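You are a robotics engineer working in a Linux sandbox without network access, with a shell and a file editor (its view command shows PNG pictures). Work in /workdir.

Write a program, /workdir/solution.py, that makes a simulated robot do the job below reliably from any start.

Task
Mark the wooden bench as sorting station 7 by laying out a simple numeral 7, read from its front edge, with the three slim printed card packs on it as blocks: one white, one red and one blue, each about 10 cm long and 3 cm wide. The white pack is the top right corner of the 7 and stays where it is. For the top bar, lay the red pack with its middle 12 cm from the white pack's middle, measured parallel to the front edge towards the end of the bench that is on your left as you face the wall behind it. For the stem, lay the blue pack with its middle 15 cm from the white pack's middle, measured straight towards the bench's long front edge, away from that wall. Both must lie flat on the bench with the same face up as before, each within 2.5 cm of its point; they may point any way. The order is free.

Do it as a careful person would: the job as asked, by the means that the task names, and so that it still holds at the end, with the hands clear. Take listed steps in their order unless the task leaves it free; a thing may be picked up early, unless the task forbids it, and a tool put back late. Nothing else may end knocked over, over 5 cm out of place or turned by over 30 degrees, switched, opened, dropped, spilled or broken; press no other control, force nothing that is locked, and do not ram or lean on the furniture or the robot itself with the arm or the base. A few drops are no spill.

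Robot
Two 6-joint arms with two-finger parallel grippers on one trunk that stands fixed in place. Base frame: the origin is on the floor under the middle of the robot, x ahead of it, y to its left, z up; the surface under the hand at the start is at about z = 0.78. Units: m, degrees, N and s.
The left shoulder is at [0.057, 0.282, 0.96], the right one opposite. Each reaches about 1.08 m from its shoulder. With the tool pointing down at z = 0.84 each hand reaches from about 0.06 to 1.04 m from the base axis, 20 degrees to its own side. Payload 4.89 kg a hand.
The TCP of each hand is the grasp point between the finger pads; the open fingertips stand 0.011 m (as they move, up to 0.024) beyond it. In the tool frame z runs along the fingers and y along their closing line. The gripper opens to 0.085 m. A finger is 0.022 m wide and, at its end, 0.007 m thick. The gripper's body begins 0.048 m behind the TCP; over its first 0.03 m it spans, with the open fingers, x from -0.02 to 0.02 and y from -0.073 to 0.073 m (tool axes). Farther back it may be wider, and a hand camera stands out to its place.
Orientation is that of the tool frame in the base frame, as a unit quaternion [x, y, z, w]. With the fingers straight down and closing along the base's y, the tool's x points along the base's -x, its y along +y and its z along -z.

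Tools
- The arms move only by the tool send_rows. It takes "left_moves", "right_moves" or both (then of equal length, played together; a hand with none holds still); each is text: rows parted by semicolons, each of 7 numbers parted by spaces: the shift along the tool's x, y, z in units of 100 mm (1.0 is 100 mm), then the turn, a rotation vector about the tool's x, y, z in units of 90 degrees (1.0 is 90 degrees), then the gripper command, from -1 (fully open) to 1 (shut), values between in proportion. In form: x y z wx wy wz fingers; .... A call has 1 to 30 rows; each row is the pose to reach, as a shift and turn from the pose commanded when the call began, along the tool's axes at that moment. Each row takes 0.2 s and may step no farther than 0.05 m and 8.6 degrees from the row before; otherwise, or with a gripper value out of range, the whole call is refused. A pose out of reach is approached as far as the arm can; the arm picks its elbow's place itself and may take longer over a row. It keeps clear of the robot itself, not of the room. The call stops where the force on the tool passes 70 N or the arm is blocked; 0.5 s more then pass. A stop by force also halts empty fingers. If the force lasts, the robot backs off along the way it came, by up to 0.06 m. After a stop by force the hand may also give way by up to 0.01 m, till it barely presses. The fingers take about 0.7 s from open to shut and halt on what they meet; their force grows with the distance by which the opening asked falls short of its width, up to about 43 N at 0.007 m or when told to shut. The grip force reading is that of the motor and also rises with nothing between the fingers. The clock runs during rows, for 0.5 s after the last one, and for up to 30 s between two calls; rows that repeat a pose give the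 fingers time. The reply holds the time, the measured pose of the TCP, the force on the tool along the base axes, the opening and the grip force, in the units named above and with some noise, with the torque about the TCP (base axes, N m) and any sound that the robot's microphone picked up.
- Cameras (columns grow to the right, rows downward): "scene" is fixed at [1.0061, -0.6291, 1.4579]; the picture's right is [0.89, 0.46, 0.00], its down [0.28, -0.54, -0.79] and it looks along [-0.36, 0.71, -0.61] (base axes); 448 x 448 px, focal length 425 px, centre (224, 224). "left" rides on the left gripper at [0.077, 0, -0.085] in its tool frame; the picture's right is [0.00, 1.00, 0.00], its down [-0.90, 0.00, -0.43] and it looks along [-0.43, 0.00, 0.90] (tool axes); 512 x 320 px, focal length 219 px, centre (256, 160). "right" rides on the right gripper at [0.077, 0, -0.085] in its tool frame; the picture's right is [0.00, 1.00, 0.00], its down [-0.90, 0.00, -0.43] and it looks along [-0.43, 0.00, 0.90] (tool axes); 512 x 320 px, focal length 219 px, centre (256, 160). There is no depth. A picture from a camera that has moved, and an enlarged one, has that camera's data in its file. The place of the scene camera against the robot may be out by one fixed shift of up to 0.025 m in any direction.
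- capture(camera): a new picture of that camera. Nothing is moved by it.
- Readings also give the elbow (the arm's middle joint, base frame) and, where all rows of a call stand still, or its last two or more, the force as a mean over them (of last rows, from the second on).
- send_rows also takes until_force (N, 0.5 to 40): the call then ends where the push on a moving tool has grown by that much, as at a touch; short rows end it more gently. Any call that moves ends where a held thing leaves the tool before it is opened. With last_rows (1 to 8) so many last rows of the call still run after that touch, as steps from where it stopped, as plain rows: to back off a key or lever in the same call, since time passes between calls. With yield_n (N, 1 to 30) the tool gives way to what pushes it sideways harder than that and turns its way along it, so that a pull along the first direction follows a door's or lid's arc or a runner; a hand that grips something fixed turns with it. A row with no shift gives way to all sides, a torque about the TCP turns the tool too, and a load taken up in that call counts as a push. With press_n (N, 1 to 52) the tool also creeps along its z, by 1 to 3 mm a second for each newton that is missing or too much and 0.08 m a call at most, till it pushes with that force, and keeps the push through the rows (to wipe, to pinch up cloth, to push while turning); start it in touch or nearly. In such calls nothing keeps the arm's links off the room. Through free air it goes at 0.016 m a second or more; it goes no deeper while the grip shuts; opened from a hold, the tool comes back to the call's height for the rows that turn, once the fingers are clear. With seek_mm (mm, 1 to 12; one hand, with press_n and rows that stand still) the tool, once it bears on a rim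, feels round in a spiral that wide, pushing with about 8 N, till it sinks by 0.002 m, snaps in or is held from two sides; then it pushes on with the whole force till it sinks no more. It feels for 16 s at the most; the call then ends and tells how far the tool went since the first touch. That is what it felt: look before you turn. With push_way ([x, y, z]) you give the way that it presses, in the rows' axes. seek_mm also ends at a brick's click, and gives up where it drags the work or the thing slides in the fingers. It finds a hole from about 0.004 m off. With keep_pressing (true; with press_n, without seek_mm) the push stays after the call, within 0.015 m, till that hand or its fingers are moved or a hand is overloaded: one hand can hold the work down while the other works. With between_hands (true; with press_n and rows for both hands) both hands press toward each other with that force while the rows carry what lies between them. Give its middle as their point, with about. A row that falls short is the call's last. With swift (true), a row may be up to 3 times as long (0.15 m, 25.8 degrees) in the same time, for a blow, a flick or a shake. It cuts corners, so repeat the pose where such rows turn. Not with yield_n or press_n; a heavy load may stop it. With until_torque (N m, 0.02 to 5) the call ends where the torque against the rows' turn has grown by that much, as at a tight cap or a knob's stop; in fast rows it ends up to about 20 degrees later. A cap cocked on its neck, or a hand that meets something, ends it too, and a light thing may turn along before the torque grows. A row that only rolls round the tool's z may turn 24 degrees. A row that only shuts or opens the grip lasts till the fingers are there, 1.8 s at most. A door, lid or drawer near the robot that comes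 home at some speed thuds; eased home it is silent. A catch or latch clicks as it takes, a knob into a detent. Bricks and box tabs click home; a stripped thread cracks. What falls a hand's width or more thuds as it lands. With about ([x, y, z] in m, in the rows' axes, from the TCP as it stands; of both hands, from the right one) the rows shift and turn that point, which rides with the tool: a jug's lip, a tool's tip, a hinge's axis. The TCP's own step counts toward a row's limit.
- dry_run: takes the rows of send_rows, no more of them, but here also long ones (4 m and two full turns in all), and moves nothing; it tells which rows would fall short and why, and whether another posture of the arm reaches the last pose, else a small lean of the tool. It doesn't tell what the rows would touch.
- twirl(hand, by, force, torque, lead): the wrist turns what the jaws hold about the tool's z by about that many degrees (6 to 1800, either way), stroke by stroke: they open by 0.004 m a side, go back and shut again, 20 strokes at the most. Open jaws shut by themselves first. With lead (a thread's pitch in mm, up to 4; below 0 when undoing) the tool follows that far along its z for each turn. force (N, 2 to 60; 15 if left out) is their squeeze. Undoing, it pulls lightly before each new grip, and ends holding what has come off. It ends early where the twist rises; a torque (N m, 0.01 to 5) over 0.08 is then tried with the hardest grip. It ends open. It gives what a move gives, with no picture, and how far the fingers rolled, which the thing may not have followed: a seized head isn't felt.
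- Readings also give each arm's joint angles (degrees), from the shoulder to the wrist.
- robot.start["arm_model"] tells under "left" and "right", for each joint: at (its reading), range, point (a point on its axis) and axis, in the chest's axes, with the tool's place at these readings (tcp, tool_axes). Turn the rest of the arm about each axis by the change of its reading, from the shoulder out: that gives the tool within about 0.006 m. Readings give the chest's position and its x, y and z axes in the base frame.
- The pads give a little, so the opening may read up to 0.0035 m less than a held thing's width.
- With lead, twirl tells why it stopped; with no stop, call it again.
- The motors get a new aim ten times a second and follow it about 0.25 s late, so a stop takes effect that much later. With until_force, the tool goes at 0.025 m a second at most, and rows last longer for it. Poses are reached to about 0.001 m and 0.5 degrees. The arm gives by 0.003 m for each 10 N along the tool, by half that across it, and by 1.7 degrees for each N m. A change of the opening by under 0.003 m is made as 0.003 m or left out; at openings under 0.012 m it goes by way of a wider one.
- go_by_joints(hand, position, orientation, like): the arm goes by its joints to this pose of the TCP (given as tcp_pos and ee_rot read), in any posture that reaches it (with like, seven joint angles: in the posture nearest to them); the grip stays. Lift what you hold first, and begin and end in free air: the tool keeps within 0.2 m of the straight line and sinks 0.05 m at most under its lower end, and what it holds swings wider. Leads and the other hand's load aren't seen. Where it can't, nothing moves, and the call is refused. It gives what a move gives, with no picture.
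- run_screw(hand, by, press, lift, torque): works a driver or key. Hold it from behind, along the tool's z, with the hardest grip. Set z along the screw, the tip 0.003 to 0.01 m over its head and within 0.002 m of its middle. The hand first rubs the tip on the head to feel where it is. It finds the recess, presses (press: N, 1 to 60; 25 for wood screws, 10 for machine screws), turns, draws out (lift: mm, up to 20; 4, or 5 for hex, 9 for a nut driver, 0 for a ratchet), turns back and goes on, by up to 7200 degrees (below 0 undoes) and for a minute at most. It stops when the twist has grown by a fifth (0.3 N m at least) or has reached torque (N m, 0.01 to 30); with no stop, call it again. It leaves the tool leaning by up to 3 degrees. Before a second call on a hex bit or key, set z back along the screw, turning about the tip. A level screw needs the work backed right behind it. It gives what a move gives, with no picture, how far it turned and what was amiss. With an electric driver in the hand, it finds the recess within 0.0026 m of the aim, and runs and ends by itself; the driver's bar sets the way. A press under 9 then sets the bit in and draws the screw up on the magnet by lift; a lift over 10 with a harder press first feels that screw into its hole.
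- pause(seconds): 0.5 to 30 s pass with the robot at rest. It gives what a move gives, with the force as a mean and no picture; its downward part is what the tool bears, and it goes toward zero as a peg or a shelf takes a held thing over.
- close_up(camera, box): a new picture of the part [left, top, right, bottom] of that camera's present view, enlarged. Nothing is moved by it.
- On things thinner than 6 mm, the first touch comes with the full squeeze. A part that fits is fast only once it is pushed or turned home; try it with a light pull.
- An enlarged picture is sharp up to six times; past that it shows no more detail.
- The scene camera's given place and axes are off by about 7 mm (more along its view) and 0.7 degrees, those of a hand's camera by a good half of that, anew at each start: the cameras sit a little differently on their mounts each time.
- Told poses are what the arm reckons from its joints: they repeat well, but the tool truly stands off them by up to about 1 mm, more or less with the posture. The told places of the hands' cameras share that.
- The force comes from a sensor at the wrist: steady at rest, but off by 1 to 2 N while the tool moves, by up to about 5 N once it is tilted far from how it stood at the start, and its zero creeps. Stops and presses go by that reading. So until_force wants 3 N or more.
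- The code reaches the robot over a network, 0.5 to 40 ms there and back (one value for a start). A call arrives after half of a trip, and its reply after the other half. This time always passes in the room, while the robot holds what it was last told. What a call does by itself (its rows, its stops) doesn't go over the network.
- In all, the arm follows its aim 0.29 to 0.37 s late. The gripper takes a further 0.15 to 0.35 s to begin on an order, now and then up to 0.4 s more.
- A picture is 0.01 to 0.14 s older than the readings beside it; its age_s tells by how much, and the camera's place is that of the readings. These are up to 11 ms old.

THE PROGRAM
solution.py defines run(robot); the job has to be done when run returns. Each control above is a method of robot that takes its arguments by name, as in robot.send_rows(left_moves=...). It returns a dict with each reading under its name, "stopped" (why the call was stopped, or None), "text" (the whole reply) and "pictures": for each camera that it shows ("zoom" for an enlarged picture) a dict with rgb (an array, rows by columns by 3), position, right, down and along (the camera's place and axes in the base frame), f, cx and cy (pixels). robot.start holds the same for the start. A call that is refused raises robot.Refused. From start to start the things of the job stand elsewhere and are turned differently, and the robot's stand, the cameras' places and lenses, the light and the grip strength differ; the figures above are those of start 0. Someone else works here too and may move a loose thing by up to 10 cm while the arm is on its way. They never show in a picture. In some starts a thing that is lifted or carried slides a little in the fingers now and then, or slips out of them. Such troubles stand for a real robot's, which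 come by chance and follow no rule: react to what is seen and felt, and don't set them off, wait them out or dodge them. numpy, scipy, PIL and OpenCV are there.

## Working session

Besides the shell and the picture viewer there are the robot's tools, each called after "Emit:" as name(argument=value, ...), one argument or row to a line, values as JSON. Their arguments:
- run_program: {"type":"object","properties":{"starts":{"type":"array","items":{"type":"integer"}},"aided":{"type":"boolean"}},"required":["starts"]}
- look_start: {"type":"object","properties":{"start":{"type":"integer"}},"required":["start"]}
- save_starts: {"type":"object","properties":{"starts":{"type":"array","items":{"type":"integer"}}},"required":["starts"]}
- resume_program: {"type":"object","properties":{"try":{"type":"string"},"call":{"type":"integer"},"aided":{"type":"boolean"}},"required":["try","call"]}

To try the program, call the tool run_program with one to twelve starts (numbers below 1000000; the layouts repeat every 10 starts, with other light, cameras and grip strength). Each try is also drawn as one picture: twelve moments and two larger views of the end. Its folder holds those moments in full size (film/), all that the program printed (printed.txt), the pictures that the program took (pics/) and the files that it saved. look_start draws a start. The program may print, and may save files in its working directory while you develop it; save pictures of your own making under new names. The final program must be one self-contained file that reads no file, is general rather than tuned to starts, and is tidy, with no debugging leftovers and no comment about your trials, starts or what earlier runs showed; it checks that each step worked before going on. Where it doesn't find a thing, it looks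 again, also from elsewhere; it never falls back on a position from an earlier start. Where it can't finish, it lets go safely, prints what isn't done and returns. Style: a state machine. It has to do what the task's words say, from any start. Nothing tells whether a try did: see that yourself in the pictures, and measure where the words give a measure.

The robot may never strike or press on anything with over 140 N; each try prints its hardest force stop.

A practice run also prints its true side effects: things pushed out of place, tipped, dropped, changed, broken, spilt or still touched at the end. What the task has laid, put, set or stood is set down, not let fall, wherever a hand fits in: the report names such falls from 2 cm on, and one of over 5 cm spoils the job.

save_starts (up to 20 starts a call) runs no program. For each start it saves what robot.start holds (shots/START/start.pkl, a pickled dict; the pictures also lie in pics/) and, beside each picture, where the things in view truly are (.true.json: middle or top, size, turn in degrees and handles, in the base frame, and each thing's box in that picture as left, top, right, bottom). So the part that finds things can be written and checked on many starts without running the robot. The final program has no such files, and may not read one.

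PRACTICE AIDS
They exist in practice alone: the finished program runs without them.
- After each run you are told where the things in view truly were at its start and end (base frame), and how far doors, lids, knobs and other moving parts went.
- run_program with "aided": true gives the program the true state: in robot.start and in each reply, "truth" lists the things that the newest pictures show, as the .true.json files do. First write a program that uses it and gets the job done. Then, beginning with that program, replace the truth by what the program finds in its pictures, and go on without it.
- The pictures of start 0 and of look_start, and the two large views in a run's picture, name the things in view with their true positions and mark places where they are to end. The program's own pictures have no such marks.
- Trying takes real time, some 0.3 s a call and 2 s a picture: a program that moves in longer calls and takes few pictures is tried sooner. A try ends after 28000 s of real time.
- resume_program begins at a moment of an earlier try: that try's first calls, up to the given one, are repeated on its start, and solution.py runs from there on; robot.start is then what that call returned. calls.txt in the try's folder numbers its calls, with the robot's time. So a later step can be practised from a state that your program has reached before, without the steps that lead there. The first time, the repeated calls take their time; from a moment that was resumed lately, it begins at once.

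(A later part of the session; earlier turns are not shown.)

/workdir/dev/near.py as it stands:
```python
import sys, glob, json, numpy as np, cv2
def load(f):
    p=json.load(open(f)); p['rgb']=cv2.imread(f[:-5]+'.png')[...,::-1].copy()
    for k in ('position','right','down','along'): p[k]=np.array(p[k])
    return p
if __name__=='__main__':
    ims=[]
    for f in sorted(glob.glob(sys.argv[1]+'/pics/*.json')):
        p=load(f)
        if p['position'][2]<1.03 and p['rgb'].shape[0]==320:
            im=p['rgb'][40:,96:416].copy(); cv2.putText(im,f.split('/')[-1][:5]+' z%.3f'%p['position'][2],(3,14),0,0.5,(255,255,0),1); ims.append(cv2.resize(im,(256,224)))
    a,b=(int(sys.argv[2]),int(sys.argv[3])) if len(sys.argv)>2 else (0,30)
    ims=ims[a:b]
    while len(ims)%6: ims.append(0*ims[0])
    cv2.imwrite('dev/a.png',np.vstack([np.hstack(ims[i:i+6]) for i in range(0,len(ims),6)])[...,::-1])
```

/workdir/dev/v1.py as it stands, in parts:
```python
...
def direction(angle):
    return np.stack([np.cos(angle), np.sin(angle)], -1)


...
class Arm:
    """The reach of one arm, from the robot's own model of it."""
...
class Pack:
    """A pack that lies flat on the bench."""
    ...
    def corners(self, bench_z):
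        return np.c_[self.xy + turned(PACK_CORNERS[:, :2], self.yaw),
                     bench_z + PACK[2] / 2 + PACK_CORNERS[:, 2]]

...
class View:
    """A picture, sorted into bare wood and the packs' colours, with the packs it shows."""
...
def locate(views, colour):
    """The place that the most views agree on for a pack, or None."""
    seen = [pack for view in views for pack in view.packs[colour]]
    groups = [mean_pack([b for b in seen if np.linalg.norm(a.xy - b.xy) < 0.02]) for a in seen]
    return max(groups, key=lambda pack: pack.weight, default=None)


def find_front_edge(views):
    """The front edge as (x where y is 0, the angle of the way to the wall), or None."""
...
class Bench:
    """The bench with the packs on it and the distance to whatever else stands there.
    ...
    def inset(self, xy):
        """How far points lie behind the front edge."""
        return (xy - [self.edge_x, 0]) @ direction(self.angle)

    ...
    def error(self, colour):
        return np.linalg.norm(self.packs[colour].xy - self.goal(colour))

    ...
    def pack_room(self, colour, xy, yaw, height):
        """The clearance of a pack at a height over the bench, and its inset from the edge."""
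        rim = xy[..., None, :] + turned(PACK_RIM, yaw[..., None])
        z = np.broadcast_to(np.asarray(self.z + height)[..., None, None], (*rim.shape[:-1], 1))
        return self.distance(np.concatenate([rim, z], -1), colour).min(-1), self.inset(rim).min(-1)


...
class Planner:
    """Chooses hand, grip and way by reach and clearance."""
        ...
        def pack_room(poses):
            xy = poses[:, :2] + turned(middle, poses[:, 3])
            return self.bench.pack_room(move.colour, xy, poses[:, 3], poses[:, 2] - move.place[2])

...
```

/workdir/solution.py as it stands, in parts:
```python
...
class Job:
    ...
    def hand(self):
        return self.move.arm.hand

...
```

Emit:
run_program(
  starts=[1,2,3,5,6,7,8,14],
)

```text
start 1: the program ran to its end; ended at 103 s after 71 calls; force stops 0; side effects: none; picture: runs/005_start1/film.png
truly, at the start (base frame, m): pack of hair pins middle [0.995, 0.374, 0.788], turned -160.0 degrees; sorting bench middle [0.965, 0.05, 0.39], turned 180.0 degrees; pack of cotton buds middle [0.667, -0.24, 0.788], turned -110.0 degrees; pack of emery boards middle [0.983, 0.023, 0.788], turned -90.0 degrees
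truly, at the end (base frame, m): pack of hair pins middle [0.983, 0.143, 0.788], turned 180.0 degrees; sorting bench middle [0.965, 0.05, 0.39], turned 180.0 degrees; pack of cotton buds middle [0.836, 0.022, 0.788], turned -120.0 degrees; pack of emery boards middle [0.983, 0.023, 0.788], turned -90.0 degrees; rubber stamp middle [0.9, -0.47, 0.819], turned -90.0 degrees
truly, parts that move: flip lid turns from 0 (shut) to 165 (open) degrees: 0 at the start, 0 to 0 on the way, 0 at the end; flip lid turns from 0 (shut) to 165 (open) degrees: 0 at the start, 0 to 0 on the way, 0 at the end; flip lid turns from 0 (shut) to 165 (open) degrees: 0 at the start, 0 to 0 on the way, 0 at the end; kitchen scale tare button slides from 0 (shut) to 2 (open) mm: -0 at the start, -0 to -0 on the way, -0 at the end; flip lid turns from 0 (shut) to 165 (open) degrees: 0 at the start, 0 to 0 on the way, 0 at the end; flip lid turns from 0 (shut) to 165 (open) degrees: 0 at the start, 0 to 0 on the way, 0 at the end
[   0.0 s] survey
    {'white': ([0.9869, 0.023], -89.7), 'red': ([0.9987, 0.3753], 19.1), 'blue': ([0.6725, -0.242], 69.9)} [0.5704 0.0053]
[   8.5 s] choose
    red left cost 1.0 shift 0.000 tilt 20 head 19 -> 0 [0.986 0.143]
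[   8.5 s] approach
    confirm 0.0002 0.0041 0.6
[  12.5 s] descend
    felt 0.7800
The red pack is not where it was.
[  18.8 s] back_out
[  20.9 s] withdraw
[  24.5 s] survey
    {'white': ([0.987, 0.0229], -90.0), 'red': ([1.0827, 0.3583], 18.3), 'blue': ([0.6725, -0.2424], 70.2)} [0.5704 0.0053]
[  32.0 s] choose
    red left cost 2.8 shift -0.010 tilt 35 head 18 -> 0 [0.986 0.143]
[  32.0 s] approach
    confirm 0.0014 0.0037 0.7
[  36.5 s] descend
    felt 0.7799
    confirm 0.0046 0.0035 0.0
[  42.6 s] grasp
    grip 0.0312 35.4
[  44.4 s] carry
[  49.0 s] set_down
    down 0.0001
[  53.0 s] release
[  54.1 s] back_out
[  56.2 s] withdraw
[  59.2 s] survey
    {'white': ([0.9871, 0.0229], -89.8), 'red': ([0.9868, 0.1445], 0.6), 'blue': ([0.6724, -0.2421], 69.8)} [0.5704 0.0053]
[  66.8 s] choose
    blue right cost 0.7 shift 0.000 tilt 5 head 70 -> 60 [0.837 0.022]
[  66.8 s] approach
    confirm 0.0061 0.0032 0.5
[  70.8 s] descend
    felt 0.7804
    confirm 0.0056 0.0035 0.5
[  76.9 s] grasp
    grip 0.0312 22.0
[  78.1 s] carry
[  83.2 s] set_down
    down -0.0003
[  87.1 s] release
[  88.1 s] back_out
[  90.2 s] withdraw
[  93.2 s] survey
    {'white': ([0.9863, 0.0228], -89.9), 'red': ([0.9862, 0.1445], 0.8), 'blue': ([0.8397, 0.0225], 59.9)} [0.5704 0.0053]
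[ 102.4 s] choose
[ 102.4 s] cross_check
    cross red [0.0026]
    cross blue [0.0021]
[ 102.4 s] report
Done: the red pack lies 2 mm from its point.
Done: the blue pack lies 3 mm from its point.

start 2: the program ran to its end; ended at 100 s after 71 calls; force stops 0; side effects: none; picture: runs/005_start2/film.png
truly, at the start (base frame, m): pack of hair pins middle [0.819, 0.343, 0.788], turned -160.0 degrees; sorting bench middle [0.965, 0.0, 0.39], turned 180.0 degrees; pack of cotton buds middle [0.796, -0.551, 0.788], turned -110.0 degrees; pack of emery boards middle [0.957, -0.106, 0.788], turned -90.0 degrees
truly, at the end (base frame, m): pack of hair pins middle [0.961, 0.011, 0.788], turned 164.0 degrees; sorting bench middle [0.965, 0.0, 0.39], turned 180.0 degrees; pack of cotton buds middle [0.813, -0.109, 0.788], turned -120.0 degrees; pack of emery boards middle [0.957, -0.106, 0.788], turned -90.0 degrees; rubber stamp middle [0.9, -0.52, 0.819], turned -90.0 degrees
truly, parts that move: flip lid turns from 0 (shut) to 165 (open) degrees: 0 at the start, 0 to 0 on the way, 0 at the end; flip lid turns from 0 (shut) to 165 (open) degrees: 0 at the start, 0 to 0 on the way, 0 at the end; ink pad lid turns from 0 (shut) to 178 (open) degrees: 178 at the start, 178 to 178 on the way, 178 at the end; print key slides from 0 (shut) to 4 (open) mm: -0 at the start, -0 to -0 on the way, -0 at the end
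[   0.0 s] survey
    {'white': ([0.961, -0.109], 89.5), 'red': ([0.8163, 0.3402], 19.6), 'blue': ([0.8008, -0.5546], 69.7)} [0.5666 0.0082]
[   8.0 s] choose
    red left cost 1.4 shift 0.000 tilt 25 head 20 -> -15 [0.96  0.011]
[   8.0 s] approach
    confirm 0.0009 0.0025 0.2
[  11.6 s] descend
    felt 0.7795
The red pack is not where it was.
[  17.5 s] back_out
[  19.6 s] withdraw
[  22.2 s] survey
    {'white': ([0.9607, -0.1089], -89.7), 'red': ([0.8946, 0.3099], 19.7), 'blue': ([0.8009, -0.5549], 70.0)} [0.5666 0.0082]
[  29.6 s] choose
    red left cost 1.4 shift 0.000 tilt 25 head 20 -> -15 [0.96  0.011]
[  29.6 s] approach
    confirm 0.0007 0.0016 0.4
[  33.4 s] descend
    felt 0.7797
    confirm 0.0001 0.0021 0.3
[  39.2 s] grasp
    grip 0.0312 22.3
[  41.2 s] carry
[  46.2 s] set_down
    down 0.0005
[  50.1 s] release
[  51.7 s] back_out
[  53.7 s] withdraw
[  56.9 s] survey
    {'white': ([0.9612, -0.109], 89.8), 'red': ([0.9603, 0.0099], -14.2), 'blue': ([0.8012, -0.555], 69.8)} [0.5666 0.0082]
[  64.3 s] choose
    blue right cost 0.9 shift 0.000 tilt -5 head 70 -> 60 [ 0.811 -0.11 ]
[  64.3 s] approach
    confirm 0.0054 0.0035 0.1
[  68.3 s] descend
    felt 0.7797
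    confirm 0.0049 0.0034 0.1
[  74.6 s] grasp
    grip 0.0312 22.2
[  76.2 s] carry
[  82.3 s] set_down
    down -0.0001
[  86.3 s] release
[  87.7 s] back_out
[  89.7 s] withdraw
[  92.7 s] survey
    {'white': ([0.9607, -0.109], -89.9), 'red': ([0.9601, 0.01], -14.3), 'blue': ([0.8155, -0.1117], 60.0)} [0.5666 0.0082]
[ 100.0 s] choose
[ 100.0 s] cross_check
    cross red [0.007]
    cross blue [0.0089]
[ 100.0 s] report
Done: the red pack lies 1 mm from its point.
Done: the blue pack lies 5 mm from its point.

start 3: the program ran to its end; ended at 78 s after 54 calls; force stops 0; side effects: none; picture: runs/005_start3/film.png
truly, at the start (base frame, m): pack of hair pins middle [1.081, 0.348, 0.788], turned -160.0 degrees; sorting bench middle [0.965, 0.1, 0.39], turned 180.0 degrees; pack of cotton buds middle [0.844, -0.29, 0.788], turned -110.0 degrees; pack of emery boards middle [1.048, -0.026, 0.788], turned -90.0 degrees
truly, at the end (base frame, m): pack of hair pins middle [1.048, 0.099, 0.788], turned 165.0 degrees; sorting bench middle [0.965, 0.1, 0.39], turned 180.0 degrees; pack of cotton buds middle [0.9, -0.025, 0.788], turned -150.0 degrees; pack of emery boards middle [1.048, -0.026, 0.788], turned -90.0 degrees; rubber stamp middle [0.9, -0.42, 0.819], turned -90.0 degrees
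truly, parts that move: flip lid turns from 0 (shut) to 165 (open) degrees: 0 at the start, 0 to 0 on the way, 0 at the end; flip lid turns from 0 (shut) to 165 (open) degrees: 0 at the start, 0 to 0 on the way, 0 at the end; flip lid turns from 0 (shut) to 165 (open) degrees: 0 at the start, 0 to 0 on the way, 0 at the end; kitchen scale tare button slides from 0 (shut) to 2 (open) mm: -0 at the start, -0 to -0 on the way, -0 at the end; flip lid turns from 0 (shut) to 165 (open) degrees: 0 at the start, 0 to 0 on the way, 0 at the end; flip lid turns from 0 (shut) to 165 (open) degrees: 0 at the start, 0 to 0 on the way, 0 at the end
[   0.0 s] survey
    {'white': ([1.0527, -0.022], -89.9), 'red': ([1.0848, 0.3528], 20.0), 'blue': ([0.85, -0.2894], 70.4)} [0.5683 0.0052]
[   6.9 s] choose
    red left cost 3.4 shift -0.010 tilt 35 head 20 -> -15 [1.052 0.098]
[   6.9 s] approach
    confirm 0.0062 0.0007 0.2
[  11.3 s] descend
    felt 0.7800
    confirm 0.0062 0.0001 1.2
[  17.6 s] grasp
    grip 0.0312 18.7
[  19.6 s] carry
[  24.1 s] set_down
    down 0.0002
[  28.1 s] release
[  29.1 s] back_out
[  31.2 s] withdraw
[  34.7 s] survey
    {'white': ([1.0526, -0.022], -89.8), 'red': ([1.0494, 0.1042], -15.1), 'blue': ([0.8501, -0.2893], 70.5)} [0.5683 0.0052]
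[  42.1 s] choose
    blue right cost 1.0 shift 0.000 tilt 10 head 71 -> 30 [ 0.903 -0.023]
[  42.1 s] approach
    confirm 0.0041 0.0056 0.1
[  46.3 s] descend
    felt 0.7801
    confirm 0.0042 0.0055 0.2
[  52.4 s] grasp
    grip 0.0316 17.9
[  54.5 s] carry
[  59.2 s] set_down
    down -0.0003
[  63.0 s] release
[  64.7 s] back_out
[  66.8 s] withdraw
[  70.1 s] survey
    {'white': ([1.0529, -0.0218], 89.6), 'red': ([1.0493, 0.1043], -15.1), 'blue': ([0.9039, -0.0205], 28.7)} [0.5683 0.0052]
[  77.5 s] choose
[  77.5 s] cross_check
    cross red [0.0056]
    cross blue [0.0036]
[  77.5 s] report
Done: the red pack lies 7 mm from its point.
Done: the blue pack lies 2 mm from its point.

start 5: the program ran to its end; ended at 96 s after 69 calls; force stops 0; side effects: none; picture: runs/005_start5/film.png
truly, at the start (base frame, m): pack of hair pins middle [0.893, 0.418, 0.788], turned -160.0 degrees; sorting bench middle [0.965, 0.05, 0.39], turned 180.0 degrees; pack of cotton buds middle [0.729, -0.066, 0.788], turned -110.0 degrees; pack of emery boards middle [0.847, 0.202, 0.788], turned -90.0 degrees
truly, at the end (base frame, m): pack of hair pins middle [0.846, 0.326, 0.788], turned -166.0 degrees; sorting bench middle [0.965, 0.05, 0.39], turned 180.0 degrees; pack of cotton buds middle [0.696, 0.203, 0.788], turned -120.0 degrees; pack of emery boards middle [0.847, 0.202, 0.788], turned -90.0 degrees; rubber stamp middle [0.9, -0.47, 0.819], turned -90.0 degrees
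truly, parts that move: kitchen scale tare button slides from 0 (shut) to 2 (open) mm: -0 at the start, -0 to -0 on the way, -0 at the end; flip lid turns from 0 (shut) to 165 (open) degrees: 0 at the start, 0 to 0 on the way, 0 at the end
[   0.0 s] survey
    {'white': ([0.8473, 0.205], -89.5), 'red': ([0.8903, 0.4217], 20.1), 'blue': ([0.7317, -0.0648], 70.2)} [0.5659 0.0043]
[   7.5 s] choose
    red left cost 0.2 shift 0.000 tilt 0 head 20 -> 15 [0.847 0.325]
[   7.5 s] approach
    confirm 0.0008 0.0025 0.2
[  11.2 s] descend
    felt 0.7889
The fingertips did not come down on the bench.
[  15.5 s] back_out
[  17.5 s] withdraw
[  20.8 s] survey
    {'white': ([0.847, 0.2051], -89.6), 'red': ([0.9588, 0.3942], 20.4), 'blue': ([0.7319, -0.065], 70.1)} [0.5659 0.0043]
[  28.1 s] choose
    red left cost 0.3 shift 0.000 tilt 5 head 20 -> 15 [0.847 0.325]
[  28.1 s] approach
    confirm 0.0023 0.0023 0.1
[  32.1 s] descend
    felt 0.7795
    confirm 0.0021 0.0028 0.2
[  38.4 s] grasp
    grip 0.0316 19.6
[  39.5 s] carry
[  43.1 s] set_down
    down 0.0002
[  47.1 s] release
[  48.1 s] back_out
[  50.2 s] withdraw
[  53.0 s] survey
    {'white': ([0.8476, 0.2054], -89.7), 'red': ([0.8454, 0.3297], 14.4), 'blue': ([0.7311, -0.0646], 70.3)} [0.5659 0.0043]
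[  60.4 s] choose
    blue right cost 0.5 shift 0.000 tilt 5 head 70 -> 60 [0.698 0.205]
[  60.4 s] approach
    confirm 0.0031 0.0003 0.3
[  65.1 s] descend
    felt 0.7801
    confirm 0.0040 0.0008 0.4
[  71.1 s] grasp
    grip 0.03 29.1
[  72.7 s] carry
[  77.4 s] set_down
    down 0.0001
[  81.4 s] release
[  82.5 s] back_out
[  84.5 s] withdraw
[  88.1 s] survey
    {'white': ([0.847, 0.2052], -89.8), 'red': ([0.845, 0.3295], 14.2), 'blue': ([0.6961, 0.2057], 59.5)} [0.5659 0.0043]
[  95.6 s] choose
[  95.6 s] cross_check
    cross red [0.001]
    cross blue [0.0041]
[  95.6 s] report
Done: the red pack lies 5 mm from its point.
Done: the blue pack lies 1 mm from its point.

start 6: the program ran to its end; ended at 101 s after 71 calls; force stops 0; side effects: none; picture: runs/005_start6/film.png
truly, at the start (base frame, m): pack of hair pins middle [0.977, 0.289, 0.788], turned -160.0 degrees; sorting bench middle [0.965, 0.05, 0.39], turned 180.0 degrees; pack of cotton buds middle [0.773, -0.187, 0.788], turned -110.0 degrees; pack of emery boards middle [0.98, -0.001, 0.788], turned -90.0 degrees; rubber stamp middle [0.9, -0.47, 0.819], turned -90.0 degrees
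truly, at the end (base frame, m): pack of hair pins middle [0.979, 0.117, 0.788], turned 165.0 degrees; sorting bench middle [0.965, 0.05, 0.39], turned 180.0 degrees; pack of cotton buds middle [0.833, -0.002, 0.788], turned -120.0 degrees; pack of emery boards middle [0.98, -0.001, 0.788], turned -90.0 degrees; rubber stamp middle [0.9, -0.47, 0.819], turned -90.0 degrees
truly, parts that move: flip lid turns from 0 (shut) to 165 (open) degrees: 0 at the start, 0 to 0 on the way, 0 at the end; kitchen scale tare button slides from 0 (shut) to 2 (open) mm: -0 at the start, -0 to -0 on the way, -0 at the end; flip lid turns from 0 (shut) to 165 (open) degrees: 0 at the start, 0 to 0 on the way, 0 at the end; flip lid turns from 0 (shut) to 165 (open) degrees: 0 at the start, 0 to 0 on the way, 0 at the end; flip lid turns from 0 (shut) to 165 (open) degrees: 0 at the start, 0 to 0 on the way, 0 at the end; flip lid turns from 0 (shut) to 165 (open) degrees: 0 at the start, 0 to 0 on the way, 0 at the end
[   0.0 s] survey
    {'white': ([0.9822, -0.0039], -89.2), 'red': ([0.9804, 0.2897], 20.3), 'blue': ([0.7731, -0.1894], 70.4)} [ 5.646e-01 -4.000e-04]
[   6.8 s] choose
    red left cost 1.0 shift 0.000 tilt 20 head 20 -> -15 [0.982 0.116]
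[   6.8 s] approach
    confirm 0.0001 0.0011 0.2
[  11.2 s] descend
    felt 0.7806
The red pack is not where it was.
[  17.3 s] back_out
[  19.5 s] withdraw
[  22.8 s] survey
    {'white': ([0.982, -0.0037], -89.7), 'red': ([0.905, 0.2234], 19.4), 'blue': ([0.7731, -0.1897], 70.4)} [ 5.646e-01 -4.000e-04]
[  30.3 s] choose
    red left cost 1.1 shift 0.000 tilt 20 head 19 -> -15 [0.982 0.116]
[  30.3 s] approach
    confirm 0.0000 0.0001 0.0
[  34.6 s] descend
    felt 0.7802
    confirm 0.0023 0.0000 0.2
[  40.9 s] grasp
    grip 0.0304 26.0
[  42.7 s] carry
[  46.5 s] set_down
    down 0.0005
[  50.4 s] release
[  52.1 s] back_out
[  54.2 s] withdraw
[  57.7 s] survey
    {'white': ([0.9822, -0.0039], -89.9), 'red': ([0.984, 0.1165], -14.7), 'blue': ([0.7728, -0.1892], 70.3)} [ 5.646e-01 -4.000e-04]
[  65.3 s] choose
    blue right cost 0.7 shift 0.000 tilt 5 head 70 -> 60 [ 0.832 -0.004]
[  65.3 s] approach
    confirm 0.0025 0.0001 0.4
[  69.4 s] descend
    felt 0.7801
    confirm 0.0029 0.0006 0.5
[  75.7 s] grasp
    grip 0.0304 26.0
[  77.7 s] carry
[  81.9 s] set_down
    down 0.0000
[  85.8 s] release
[  87.6 s] back_out
[  89.7 s] withdraw
[  92.8 s] survey
    {'white': ([0.9824, -0.0039], -89.4), 'red': ([0.9844, 0.1163], -14.6), 'blue': ([0.835, -0.0044], 59.8)} [ 5.646e-01 -4.000e-04]
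[ 100.4 s] choose
[ 100.4 s] cross_check
    cross red [0.0024]
    cross blue [0.005]
[ 100.4 s] report
Done: the red pack lies 2 mm from its point.
Done: the blue pack lies 3 mm from its point.

start 7: the program ran to its end; ended at 79 s after 54 calls; force stops 0; side effects: none; picture: runs/005_start7/film.png
truly, at the start (base frame, m): pack of hair pins middle [0.85, 0.36, 0.788], turned -160.0 degrees; sorting bench middle [0.965, 0.05, 0.39], turned 180.0 degrees; pack of cotton buds middle [0.901, -0.023, 0.788], turned -110.0 degrees; pack of emery boards middle [0.879, 0.123, 0.788], turned -90.0 degrees
truly, at the end (base frame, m): pack of hair pins middle [0.88, 0.24, 0.788], turned -165.0 degrees; sorting bench middle [0.965, 0.05, 0.39], turned 180.0 degrees; pack of cotton buds middle [0.731, 0.122, 0.788], turned -120.0 degrees; pack of emery boards middle [0.879, 0.123, 0.788], turned -90.0 degrees; rubber stamp middle [0.9, -0.47, 0.819], turned -90.0 degrees
truly, parts that move: flip lid turns from 0 (shut) to 165 (open) degrees: 0 at the start, 0 to 0 on the way, 0 at the end
[   0.0 s] survey
    {'white': ([0.8792, 0.1193], -89.9), 'red': ([0.851, 0.3533], 18.9), 'blue': ([0.9023, -0.0255], 70.4)} [0.5692 0.0006]
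[   7.5 s] choose
    red left cost 0.2 shift 0.000 tilt 0 head 19 -> 15 [0.879 0.239]
[   7.5 s] approach
    confirm 0.0036 0.0013 0.6
[  11.3 s] descend
    felt 0.7799
    confirm 0.0040 0.0015 0.5
[  17.9 s] grasp
    grip 0.0304 35.0
[  19.7 s] carry
[  23.4 s] set_down
    down 0.0002
[  27.2 s] release
[  29.0 s] back_out
[  31.1 s] withdraw
[  34.0 s] survey
    {'white': ([0.8795, 0.119], 89.7), 'red': ([0.8805, 0.2356], 16.0), 'blue': ([0.9017, -0.0257], 70.3)} [0.5692 0.0006]
[  41.7 s] choose
    blue right cost 0.9 shift 0.000 tilt 15 head 70 -> 60 [0.73  0.119]
[  41.7 s] approach
    confirm 0.0075 0.0002 0.2
[  46.6 s] descend
    felt 0.7800
    confirm 0.0072 0.0008 0.1
[  53.0 s] grasp
    grip 0.0291 22.3
[  55.2 s] carry
[  60.4 s] set_down
    down 0.0003
[  64.5 s] release
[  65.6 s] back_out
[  67.7 s] withdraw
[  71.0 s] survey
    {'white': ([0.8793, 0.1191], 89.6), 'red': ([0.8809, 0.2353], 15.5), 'blue': ([0.7316, 0.1184], 59.4)} [0.5692 0.0006]
[  78.7 s] choose
[  78.7 s] cross_check
    cross red [0.0097]
    cross blue [0.0063]
[  78.7 s] report
Done: the red pack lies 4 mm from its point.
Done: the blue pack lies 2 mm from its point.

start 8: the program ran to its end; ended at 99 s after 71 calls; force stops 0; side effects: none; picture: runs/005_start8/film.png
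truly, at the start (base frame, m): pack of hair pins middle [1.035, 0.238, 0.788], turned -160.0 degrees; sorting bench middle [1.015, 0.1, 0.39], turned 180.0 degrees; pack of cotton buds middle [0.781, -0.195, 0.788], turned -110.0 degrees; pack of emery boards middle [0.967, -0.082, 0.788], turned -90.0 degrees
truly, at the end (base frame, m): pack of hair pins middle [0.966, 0.041, 0.788], turned 165.0 degrees; sorting bench middle [1.015, 0.1, 0.39], turned 180.0 degrees; pack of cotton buds middle [0.82, -0.083, 0.788], turned -120.0 degrees; pack of emery boards middle [0.967, -0.082, 0.788], turned -90.0 degrees
truly, parts that move: flip lid turns from 0 (shut) to 165 (open) degrees: 0 at the start, 0 to 0 on the way, 0 at the end; flip lid turns from 0 (shut) to 165 (open) degrees: 0 at the start, 0 to 0 on the way, 0 at the end; flip lid turns from 0 (shut) to 165 (open) degrees: 0 at the start, 0 to 0 on the way, 0 at the end; flip lid turns from 0 (shut) to 165 (open) degrees: 0 at the start, 0 to 0 on the way, 0 at the end; kitchen scale tare button slides from 0 (shut) to 2 (open) mm: -0 at the start, -0 to -0 on the way, -0 at the end; flip lid turns from 0 (shut) to 165 (open) degrees: 0 at the start, 0 to 0 on the way, 0 at the end
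[   0.0 s] survey
    {'white': ([0.9721, -0.0803], -89.7), 'red': ([1.042, 0.2412], 20.5), 'blue': ([0.7855, -0.1935], 70.6)} [ 0.6174 -0.0013]
[   8.4 s] choose
    red left cost 2.2 shift 0.000 tilt 30 head 20 -> -15 [0.972 0.04 ]
[   8.4 s] approach
    confirm 0.0023 0.0001 0.2
[  13.0 s] descend
    felt 0.7830
The red pack is not where it was.
[  19.0 s] back_out
[  21.1 s] withdraw
[  24.5 s] survey
    {'white': ([0.9702, -0.0795], -89.7), 'red': ([0.9873, 0.2078], 20.2), 'blue': ([0.7844, -0.1928], 70.6)} [ 0.6174 -0.0013]
[  32.0 s] choose
    red left cost 1.4 shift 0.000 tilt 25 head 20 -> -15 [0.97  0.041]
[  32.0 s] approach
    confirm 0.0017 0.0004 0.3
[  36.4 s] descend
    felt 0.7801
    confirm 0.0004 0.0003 0.2
[  42.7 s] grasp
    grip 0.0316 17.5
[  44.5 s] carry
[  48.3 s] set_down
    down 0.0001
[  52.6 s] release
[  53.6 s] back_out
[  55.6 s] withdraw
[  58.9 s] survey
    {'white': ([0.972, -0.08], 90.0), 'red': ([0.972, 0.0443], -14.2), 'blue': ([0.7855, -0.1933], 70.5)} [ 0.6174 -0.0013]
[  66.3 s] choose
    blue right cost 0.6 shift 0.000 tilt 0 head 70 -> 60 [ 0.822 -0.08 ]
[  66.3 s] approach
    confirm 0.0014 0.0042 0.3
[  70.3 s] descend
    felt 0.7803
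    confirm 0.0010 0.0036 0.2
[  76.3 s] grasp
    grip 0.0316 18.0
[  78.1 s] carry
[  81.6 s] set_down
    down -0.0005
[  85.5 s] release
[  86.5 s] back_out
[  88.5 s] withdraw
[  91.5 s] survey
    {'white': ([0.9722, -0.0797], -89.6), 'red': ([0.9713, 0.0447], -14.8), 'blue': ([0.8251, -0.0813], 59.9)} [ 0.6174 -0.0013]
[  99.0 s] choose
[  99.0 s] cross_check
    cross red [0.0041]
    cross blue [0.0037]
[  99.0 s] report
Done: the red pack lies 4 mm from its point.
Done: the blue pack lies 3 mm from its point.

start 14: the program ran to its end; ended at 116 s after 75 calls; force stops 0; side effects: none; picture: runs/005_start14/film.png
truly, at the start (base frame, m): pack of hair pins middle [0.83, 0.44, 0.788], turned -160.0 degrees; sorting bench middle [0.965, 0.05, 0.39], turned 180.0 degrees; pack of cotton buds middle [0.84, -0.5, 0.788], turned -110.0 degrees; pack of emery boards middle [1.074, 0.257, 0.788], turned -90.0 degrees
truly, at the end (base frame, m): pack of hair pins middle [1.077, 0.37, 0.788], turned 180.0 degrees; sorting bench middle [0.965, 0.05, 0.39], turned 180.0 degrees; pack of cotton buds middle [0.925, 0.258, 0.788], turned -90.0 degrees; pack of emery boards middle [1.074, 0.257, 0.788], turned -90.0 degrees; rubber stamp middle [0.9, -0.47, 0.819], turned -90.0 degrees
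truly, parts that move: ink pad lid turns from 0 (shut) to 178 (open) degrees: 178 at the start, 178 to 178 on the way, 178 at the end; print key slides from 0 (shut) to 4 (open) mm: -0 at the start, -0 to -0 on the way, -0 at the end
[   0.0 s] survey
    {'white': ([1.0759, 0.2505], -89.3), 'red': ([0.8314, 0.4323], 19.0), 'blue': ([0.8427, -0.5126], 69.8)} [ 0.566  -0.0023]
[   6.8 s] choose
    red left cost 2.1 shift 0.000 tilt 30 head 19 -> -0 [1.076 0.37 ]
[   6.8 s] approach
    confirm 0.0009 0.0041 0.6
[  10.4 s] descend
    felt 0.7804
    confirm 0.0000 0.0052 0.8
[  16.6 s] grasp
    grip 0.0304 23.1
[  19.0 s] carry
[  24.0 s] set_down
    down 0.0003
[  28.1 s] release
[  29.8 s] back_out
[  31.9 s] withdraw
[  35.6 s] survey
    {'white': ([1.0754, 0.2499], -88.9), 'red': ([1.0787, 0.3627], -0.2), 'blue': ([0.8429, -0.5122], 69.4)} [ 0.566  -0.0023]
[  43.2 s] choose
    blue right cost 11.7 shift 0.000 tilt 0 head 69 -> 60 [ 0.756 -0.   ]
[  43.2 s] approach
    confirm 0.0109 0.0017 1.0
[  47.6 s] descend
    felt 0.7808
    confirm 0.0121 0.0013 0.8
[  53.9 s] grasp
    grip 0.0312 29.4
[  55.7 s] carry
A move was stopped: stopped in row 19 (right hand): the held thing left the tool; the commanded pose is now the measured one
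The pack slipped out.
[  61.5 s] release
[  63.2 s] back_out
[  65.3 s] withdraw
[  68.4 s] survey
    {'white': ([1.0753, 0.2501], -88.8), 'red': ([1.0781, 0.3624], -0.0), 'blue': ([0.7499, -0.2061], 63.4)} [ 0.566  -0.0023]
[  76.0 s] choose
    blue left cost 4.5 shift 0.000 tilt -35 head 63 -> 90 [0.925 0.25 ]
[  76.0 s] approach
    confirm 0.0062 0.0013 1.0
[  81.8 s] descend
    felt 0.7803
    confirm 0.0043 0.0022 0.6
[  88.1 s] grasp
    grip 0.0312 30.2
[  90.0 s] carry
[  96.6 s] set_down
    down 0.0000
[ 100.5 s] release
[ 102.0 s] back_out
[ 104.1 s] withdraw
[ 108.2 s] survey
    {'white': ([1.0758, 0.25], -88.9), 'red': ([1.0787, 0.3627], 0.5), 'blue': ([0.9255, 0.2508], -89.4)} [ 0.566  -0.0023]
[ 115.8 s] choose
[ 115.8 s] cross_check
    cross red [0.0095]
    cross blue [0.0024]
[ 115.8 s] report
Done: the red pack lies 8 mm from its point.
Done: the blue pack lies 1 mm from its point.
```

```bash
cd /workdir; cat > dev/mc.py <<'E'
import sys,glob,pickle,time; sys.path.insert(0,'.'); sys.path.insert(0,'dev')
import numpy as np, solution as S, cv2
from near import load
RUNS={0:'004_start0',1:'005_start1',2:'005_start2',3:'005_start3',4:'005_start14',5:'005_start5',6:'005_start6',7:'005_start7',8:'005_start8',9:'003_start9'}
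start=pickle.load(open('shots/0/start.pkl','rb'))
arms=[S.Arm(start,h) for h in S.HANDS]
def bench_of(run):
    fs=[f for f in sorted(glob.glob(f'runs/{run}/pics/*.json')) if '/000_' not in f][:6]
    views=[S.View(load(f),0.78) for f in fs]
    packs={c:S.locate(views,c) for c in S.COLOURS}
    return S.Bench(views,packs,S.find_front_edge(views),0.78)
if __name__=='__main__':
    ims=[]
    for k,run in RUNS.items():
        b=bench_of(run); h=(b.field==0).sum(0)
        im=cv2.applyColorMap(np.clip(h*8+(h>0)*15,0,255).astype(np.uint8),cv2.COLORMAP_TURBO)
        for c,p in b.packs.items():
            pts=((p.corners(0.78)[:,:2]-b.ORIGIN)/b.CELL)[:,::-1]
            cv2.fillConvexPoly(im,cv2.convexHull(np.round(pts).astype(np.int32)),{'white':(255,255,255),'red':(0,0,255),'blue':(255,80,0)}[c])
        cv2.putText(im,str(k),(200,25),0,0.8,(255,255,255),2)
        ims.append(im[::-1,::-1])
    ims+= [0*ims[0]]*2
    cv2.imwrite('dev/a.png',np.vstack([np.hstack(ims[i:i+3]) for i in range(0,12,3)]))
E
python3 dev/mc.py
```

```text
(no output)
```

View /workdir/dev/a.png

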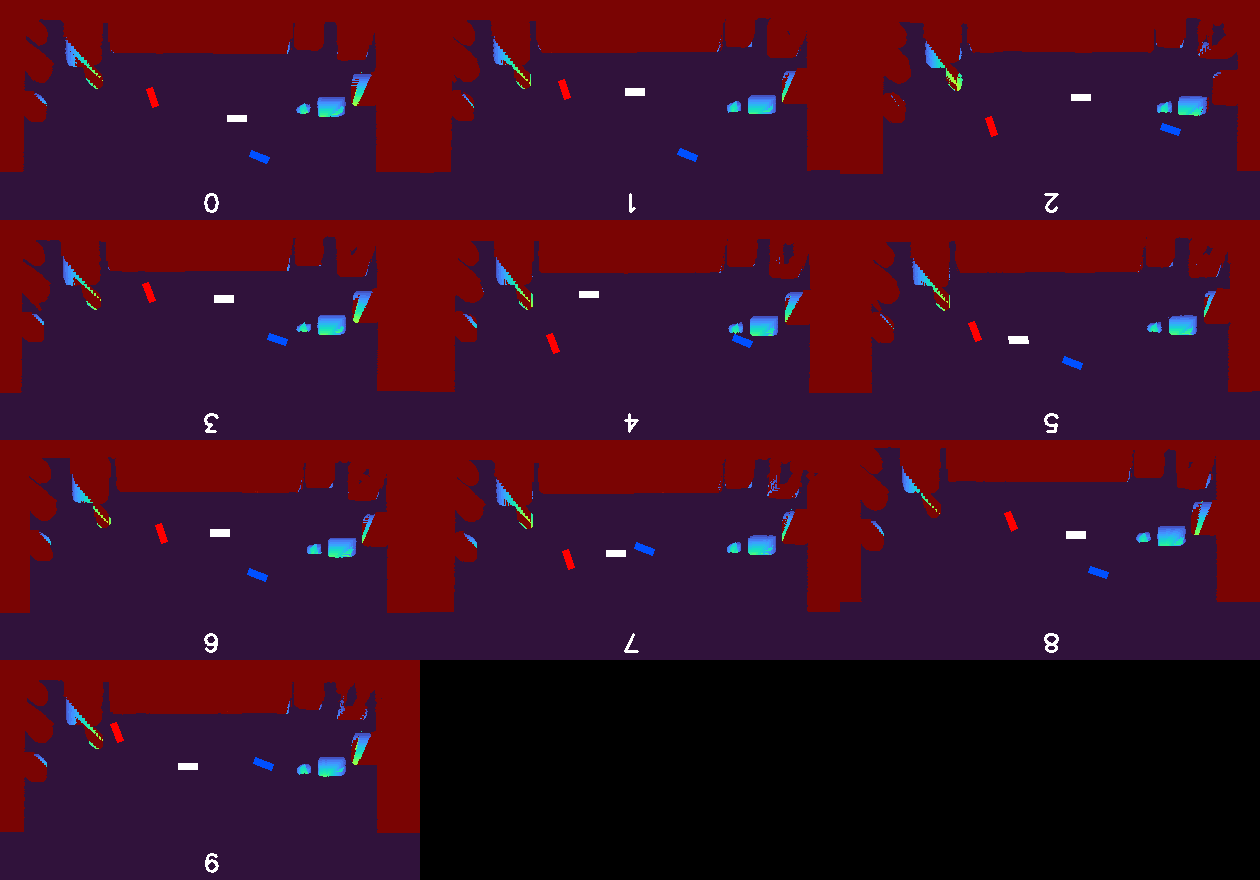

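```bash
cd /workdir; cat > dev/mc2.py <<'E'
import sys; sys.path.insert(0,'dev')
from mc import *
import copy
from multiprocessing import Pool
N=int(sys.argv[1]); YAW=float(sys.argv[2])
def solve(b):
    pl=S.Planner(arms,b); log=[]
    for r in range(7):
        todo=[c for c in S.GOALS if b.error(c)>0.013]
        if not todo: return True,log
        m=next(filter(None,map(pl.best,todo)),None)
        if m is None and len(todo)>1: m=next(filter(None,map(pl.aside,todo)),None)
        if m is None: return False,log+[('stuck',todo)]
        log.append((m.colour,m.arm.hand[0],round(float(m.cost),1),round(np.degrees(m.pick[4])),round(float(m.shift),2),round(float(max(p[2] for p in m.carry)-m.place[2]),3)))
        b.packs[m.colour]=S.Pack(m.target,m.place[3])
    return False,log
def work(k):
    b=bench_of(RUNS[k]); base=dict(b.packs); rng=np.random.default_rng(k); out=[]; n=0;bad=0;high=0; T=0
    while n<N:
        c=['red','blue','red','blue','white'][n%5]; b.packs=dict(base)
        p=S.Pack(base[c].xy+rng.uniform(0.05,0.1)*S.direction(rng.uniform(0,7)),base[c].yaw+np.radians(rng.uniform(-YAW,YAW)))
        room=b.pack_room(c,p.xy,np.array(p.yaw),0.0)
        if room<0.004 or b.inset(p.xy)<0.02: continue
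        b.packs[c]=p; n+=1; t=time.time()
        ok,log=solve(b); T=max(T,time.time()-t)
        if not ok or any(l[-1]>0.05 for l in log) or len(log)>3:
            bad+=not ok; out.append(f'  {k} {"ok " if ok else "BAD"} {c} {p.xy.round(3)} yaw {np.degrees(p.yaw):.0f} room {room:.3f} {log}')
    return f'layout {k}: {bad}/{N} unsolved, max {T:.1f}s\n'+'\n'.join(out)
with Pool(2) as P:
    for r in P.imap(work,range(10)): print(r,flush=True)
E
OMP_NUM_THREADS=1 OPENBLAS_NUM_THREADS=1 timeout 570 python3 dev/mc2.py 30 3
```

```text
layout 0: 0/30 unsolved, max 0.2s

layout 1: 0/30 unsolved, max 0.2s

layout 2: 1/30 unsolved, max 0.2s
  2 BAD blue [ 0.863 -0.497] yaw 67 room 0.006 [('red', 'l', 1.4, 25, 0.0, 0.035), ('stuck', ['blue'])]
layout 3: 2/30 unsolved, max 0.3s
  3 BAD white [ 1.139 -0.003] yaw -89 room 0.039 [('blue', 'r', 2.6, 30, 0.0, 0.035), ('stuck', ['red'])]
  3 BAD white [ 1.125 -0.065] yaw -90 room 0.054 [('blue', 'r', 1.8, 25, 0.0, 0.035), ('stuck', ['red'])]
layout 4: 1/30 unsolved, max 0.8s
  4 BAD white [1.146 0.255] yaw -87 room 0.020 [('blue', 'r', 12.9, 0, 0.0, 0.035), ('blue', 'l', 1.5, 15, 0.0, 0.035), ('stuck', ['red'])]
layout 5: 0/30 unsolved, max 0.2s

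layout 6: 0/30 unsolved, max 0.2s

layout 7: 0/30 unsolved, max 0.2s

layout 8: 0/30 unsolved, max 0.2s

layout 9: 1/30 unsolved, max 0.1s
  9 BAD red [1.118 0.553] yaw 22 room 0.005 [('blue', 'r', 0.8, 10, 0.0, 0.035), ('stuck', ['red'])]
```

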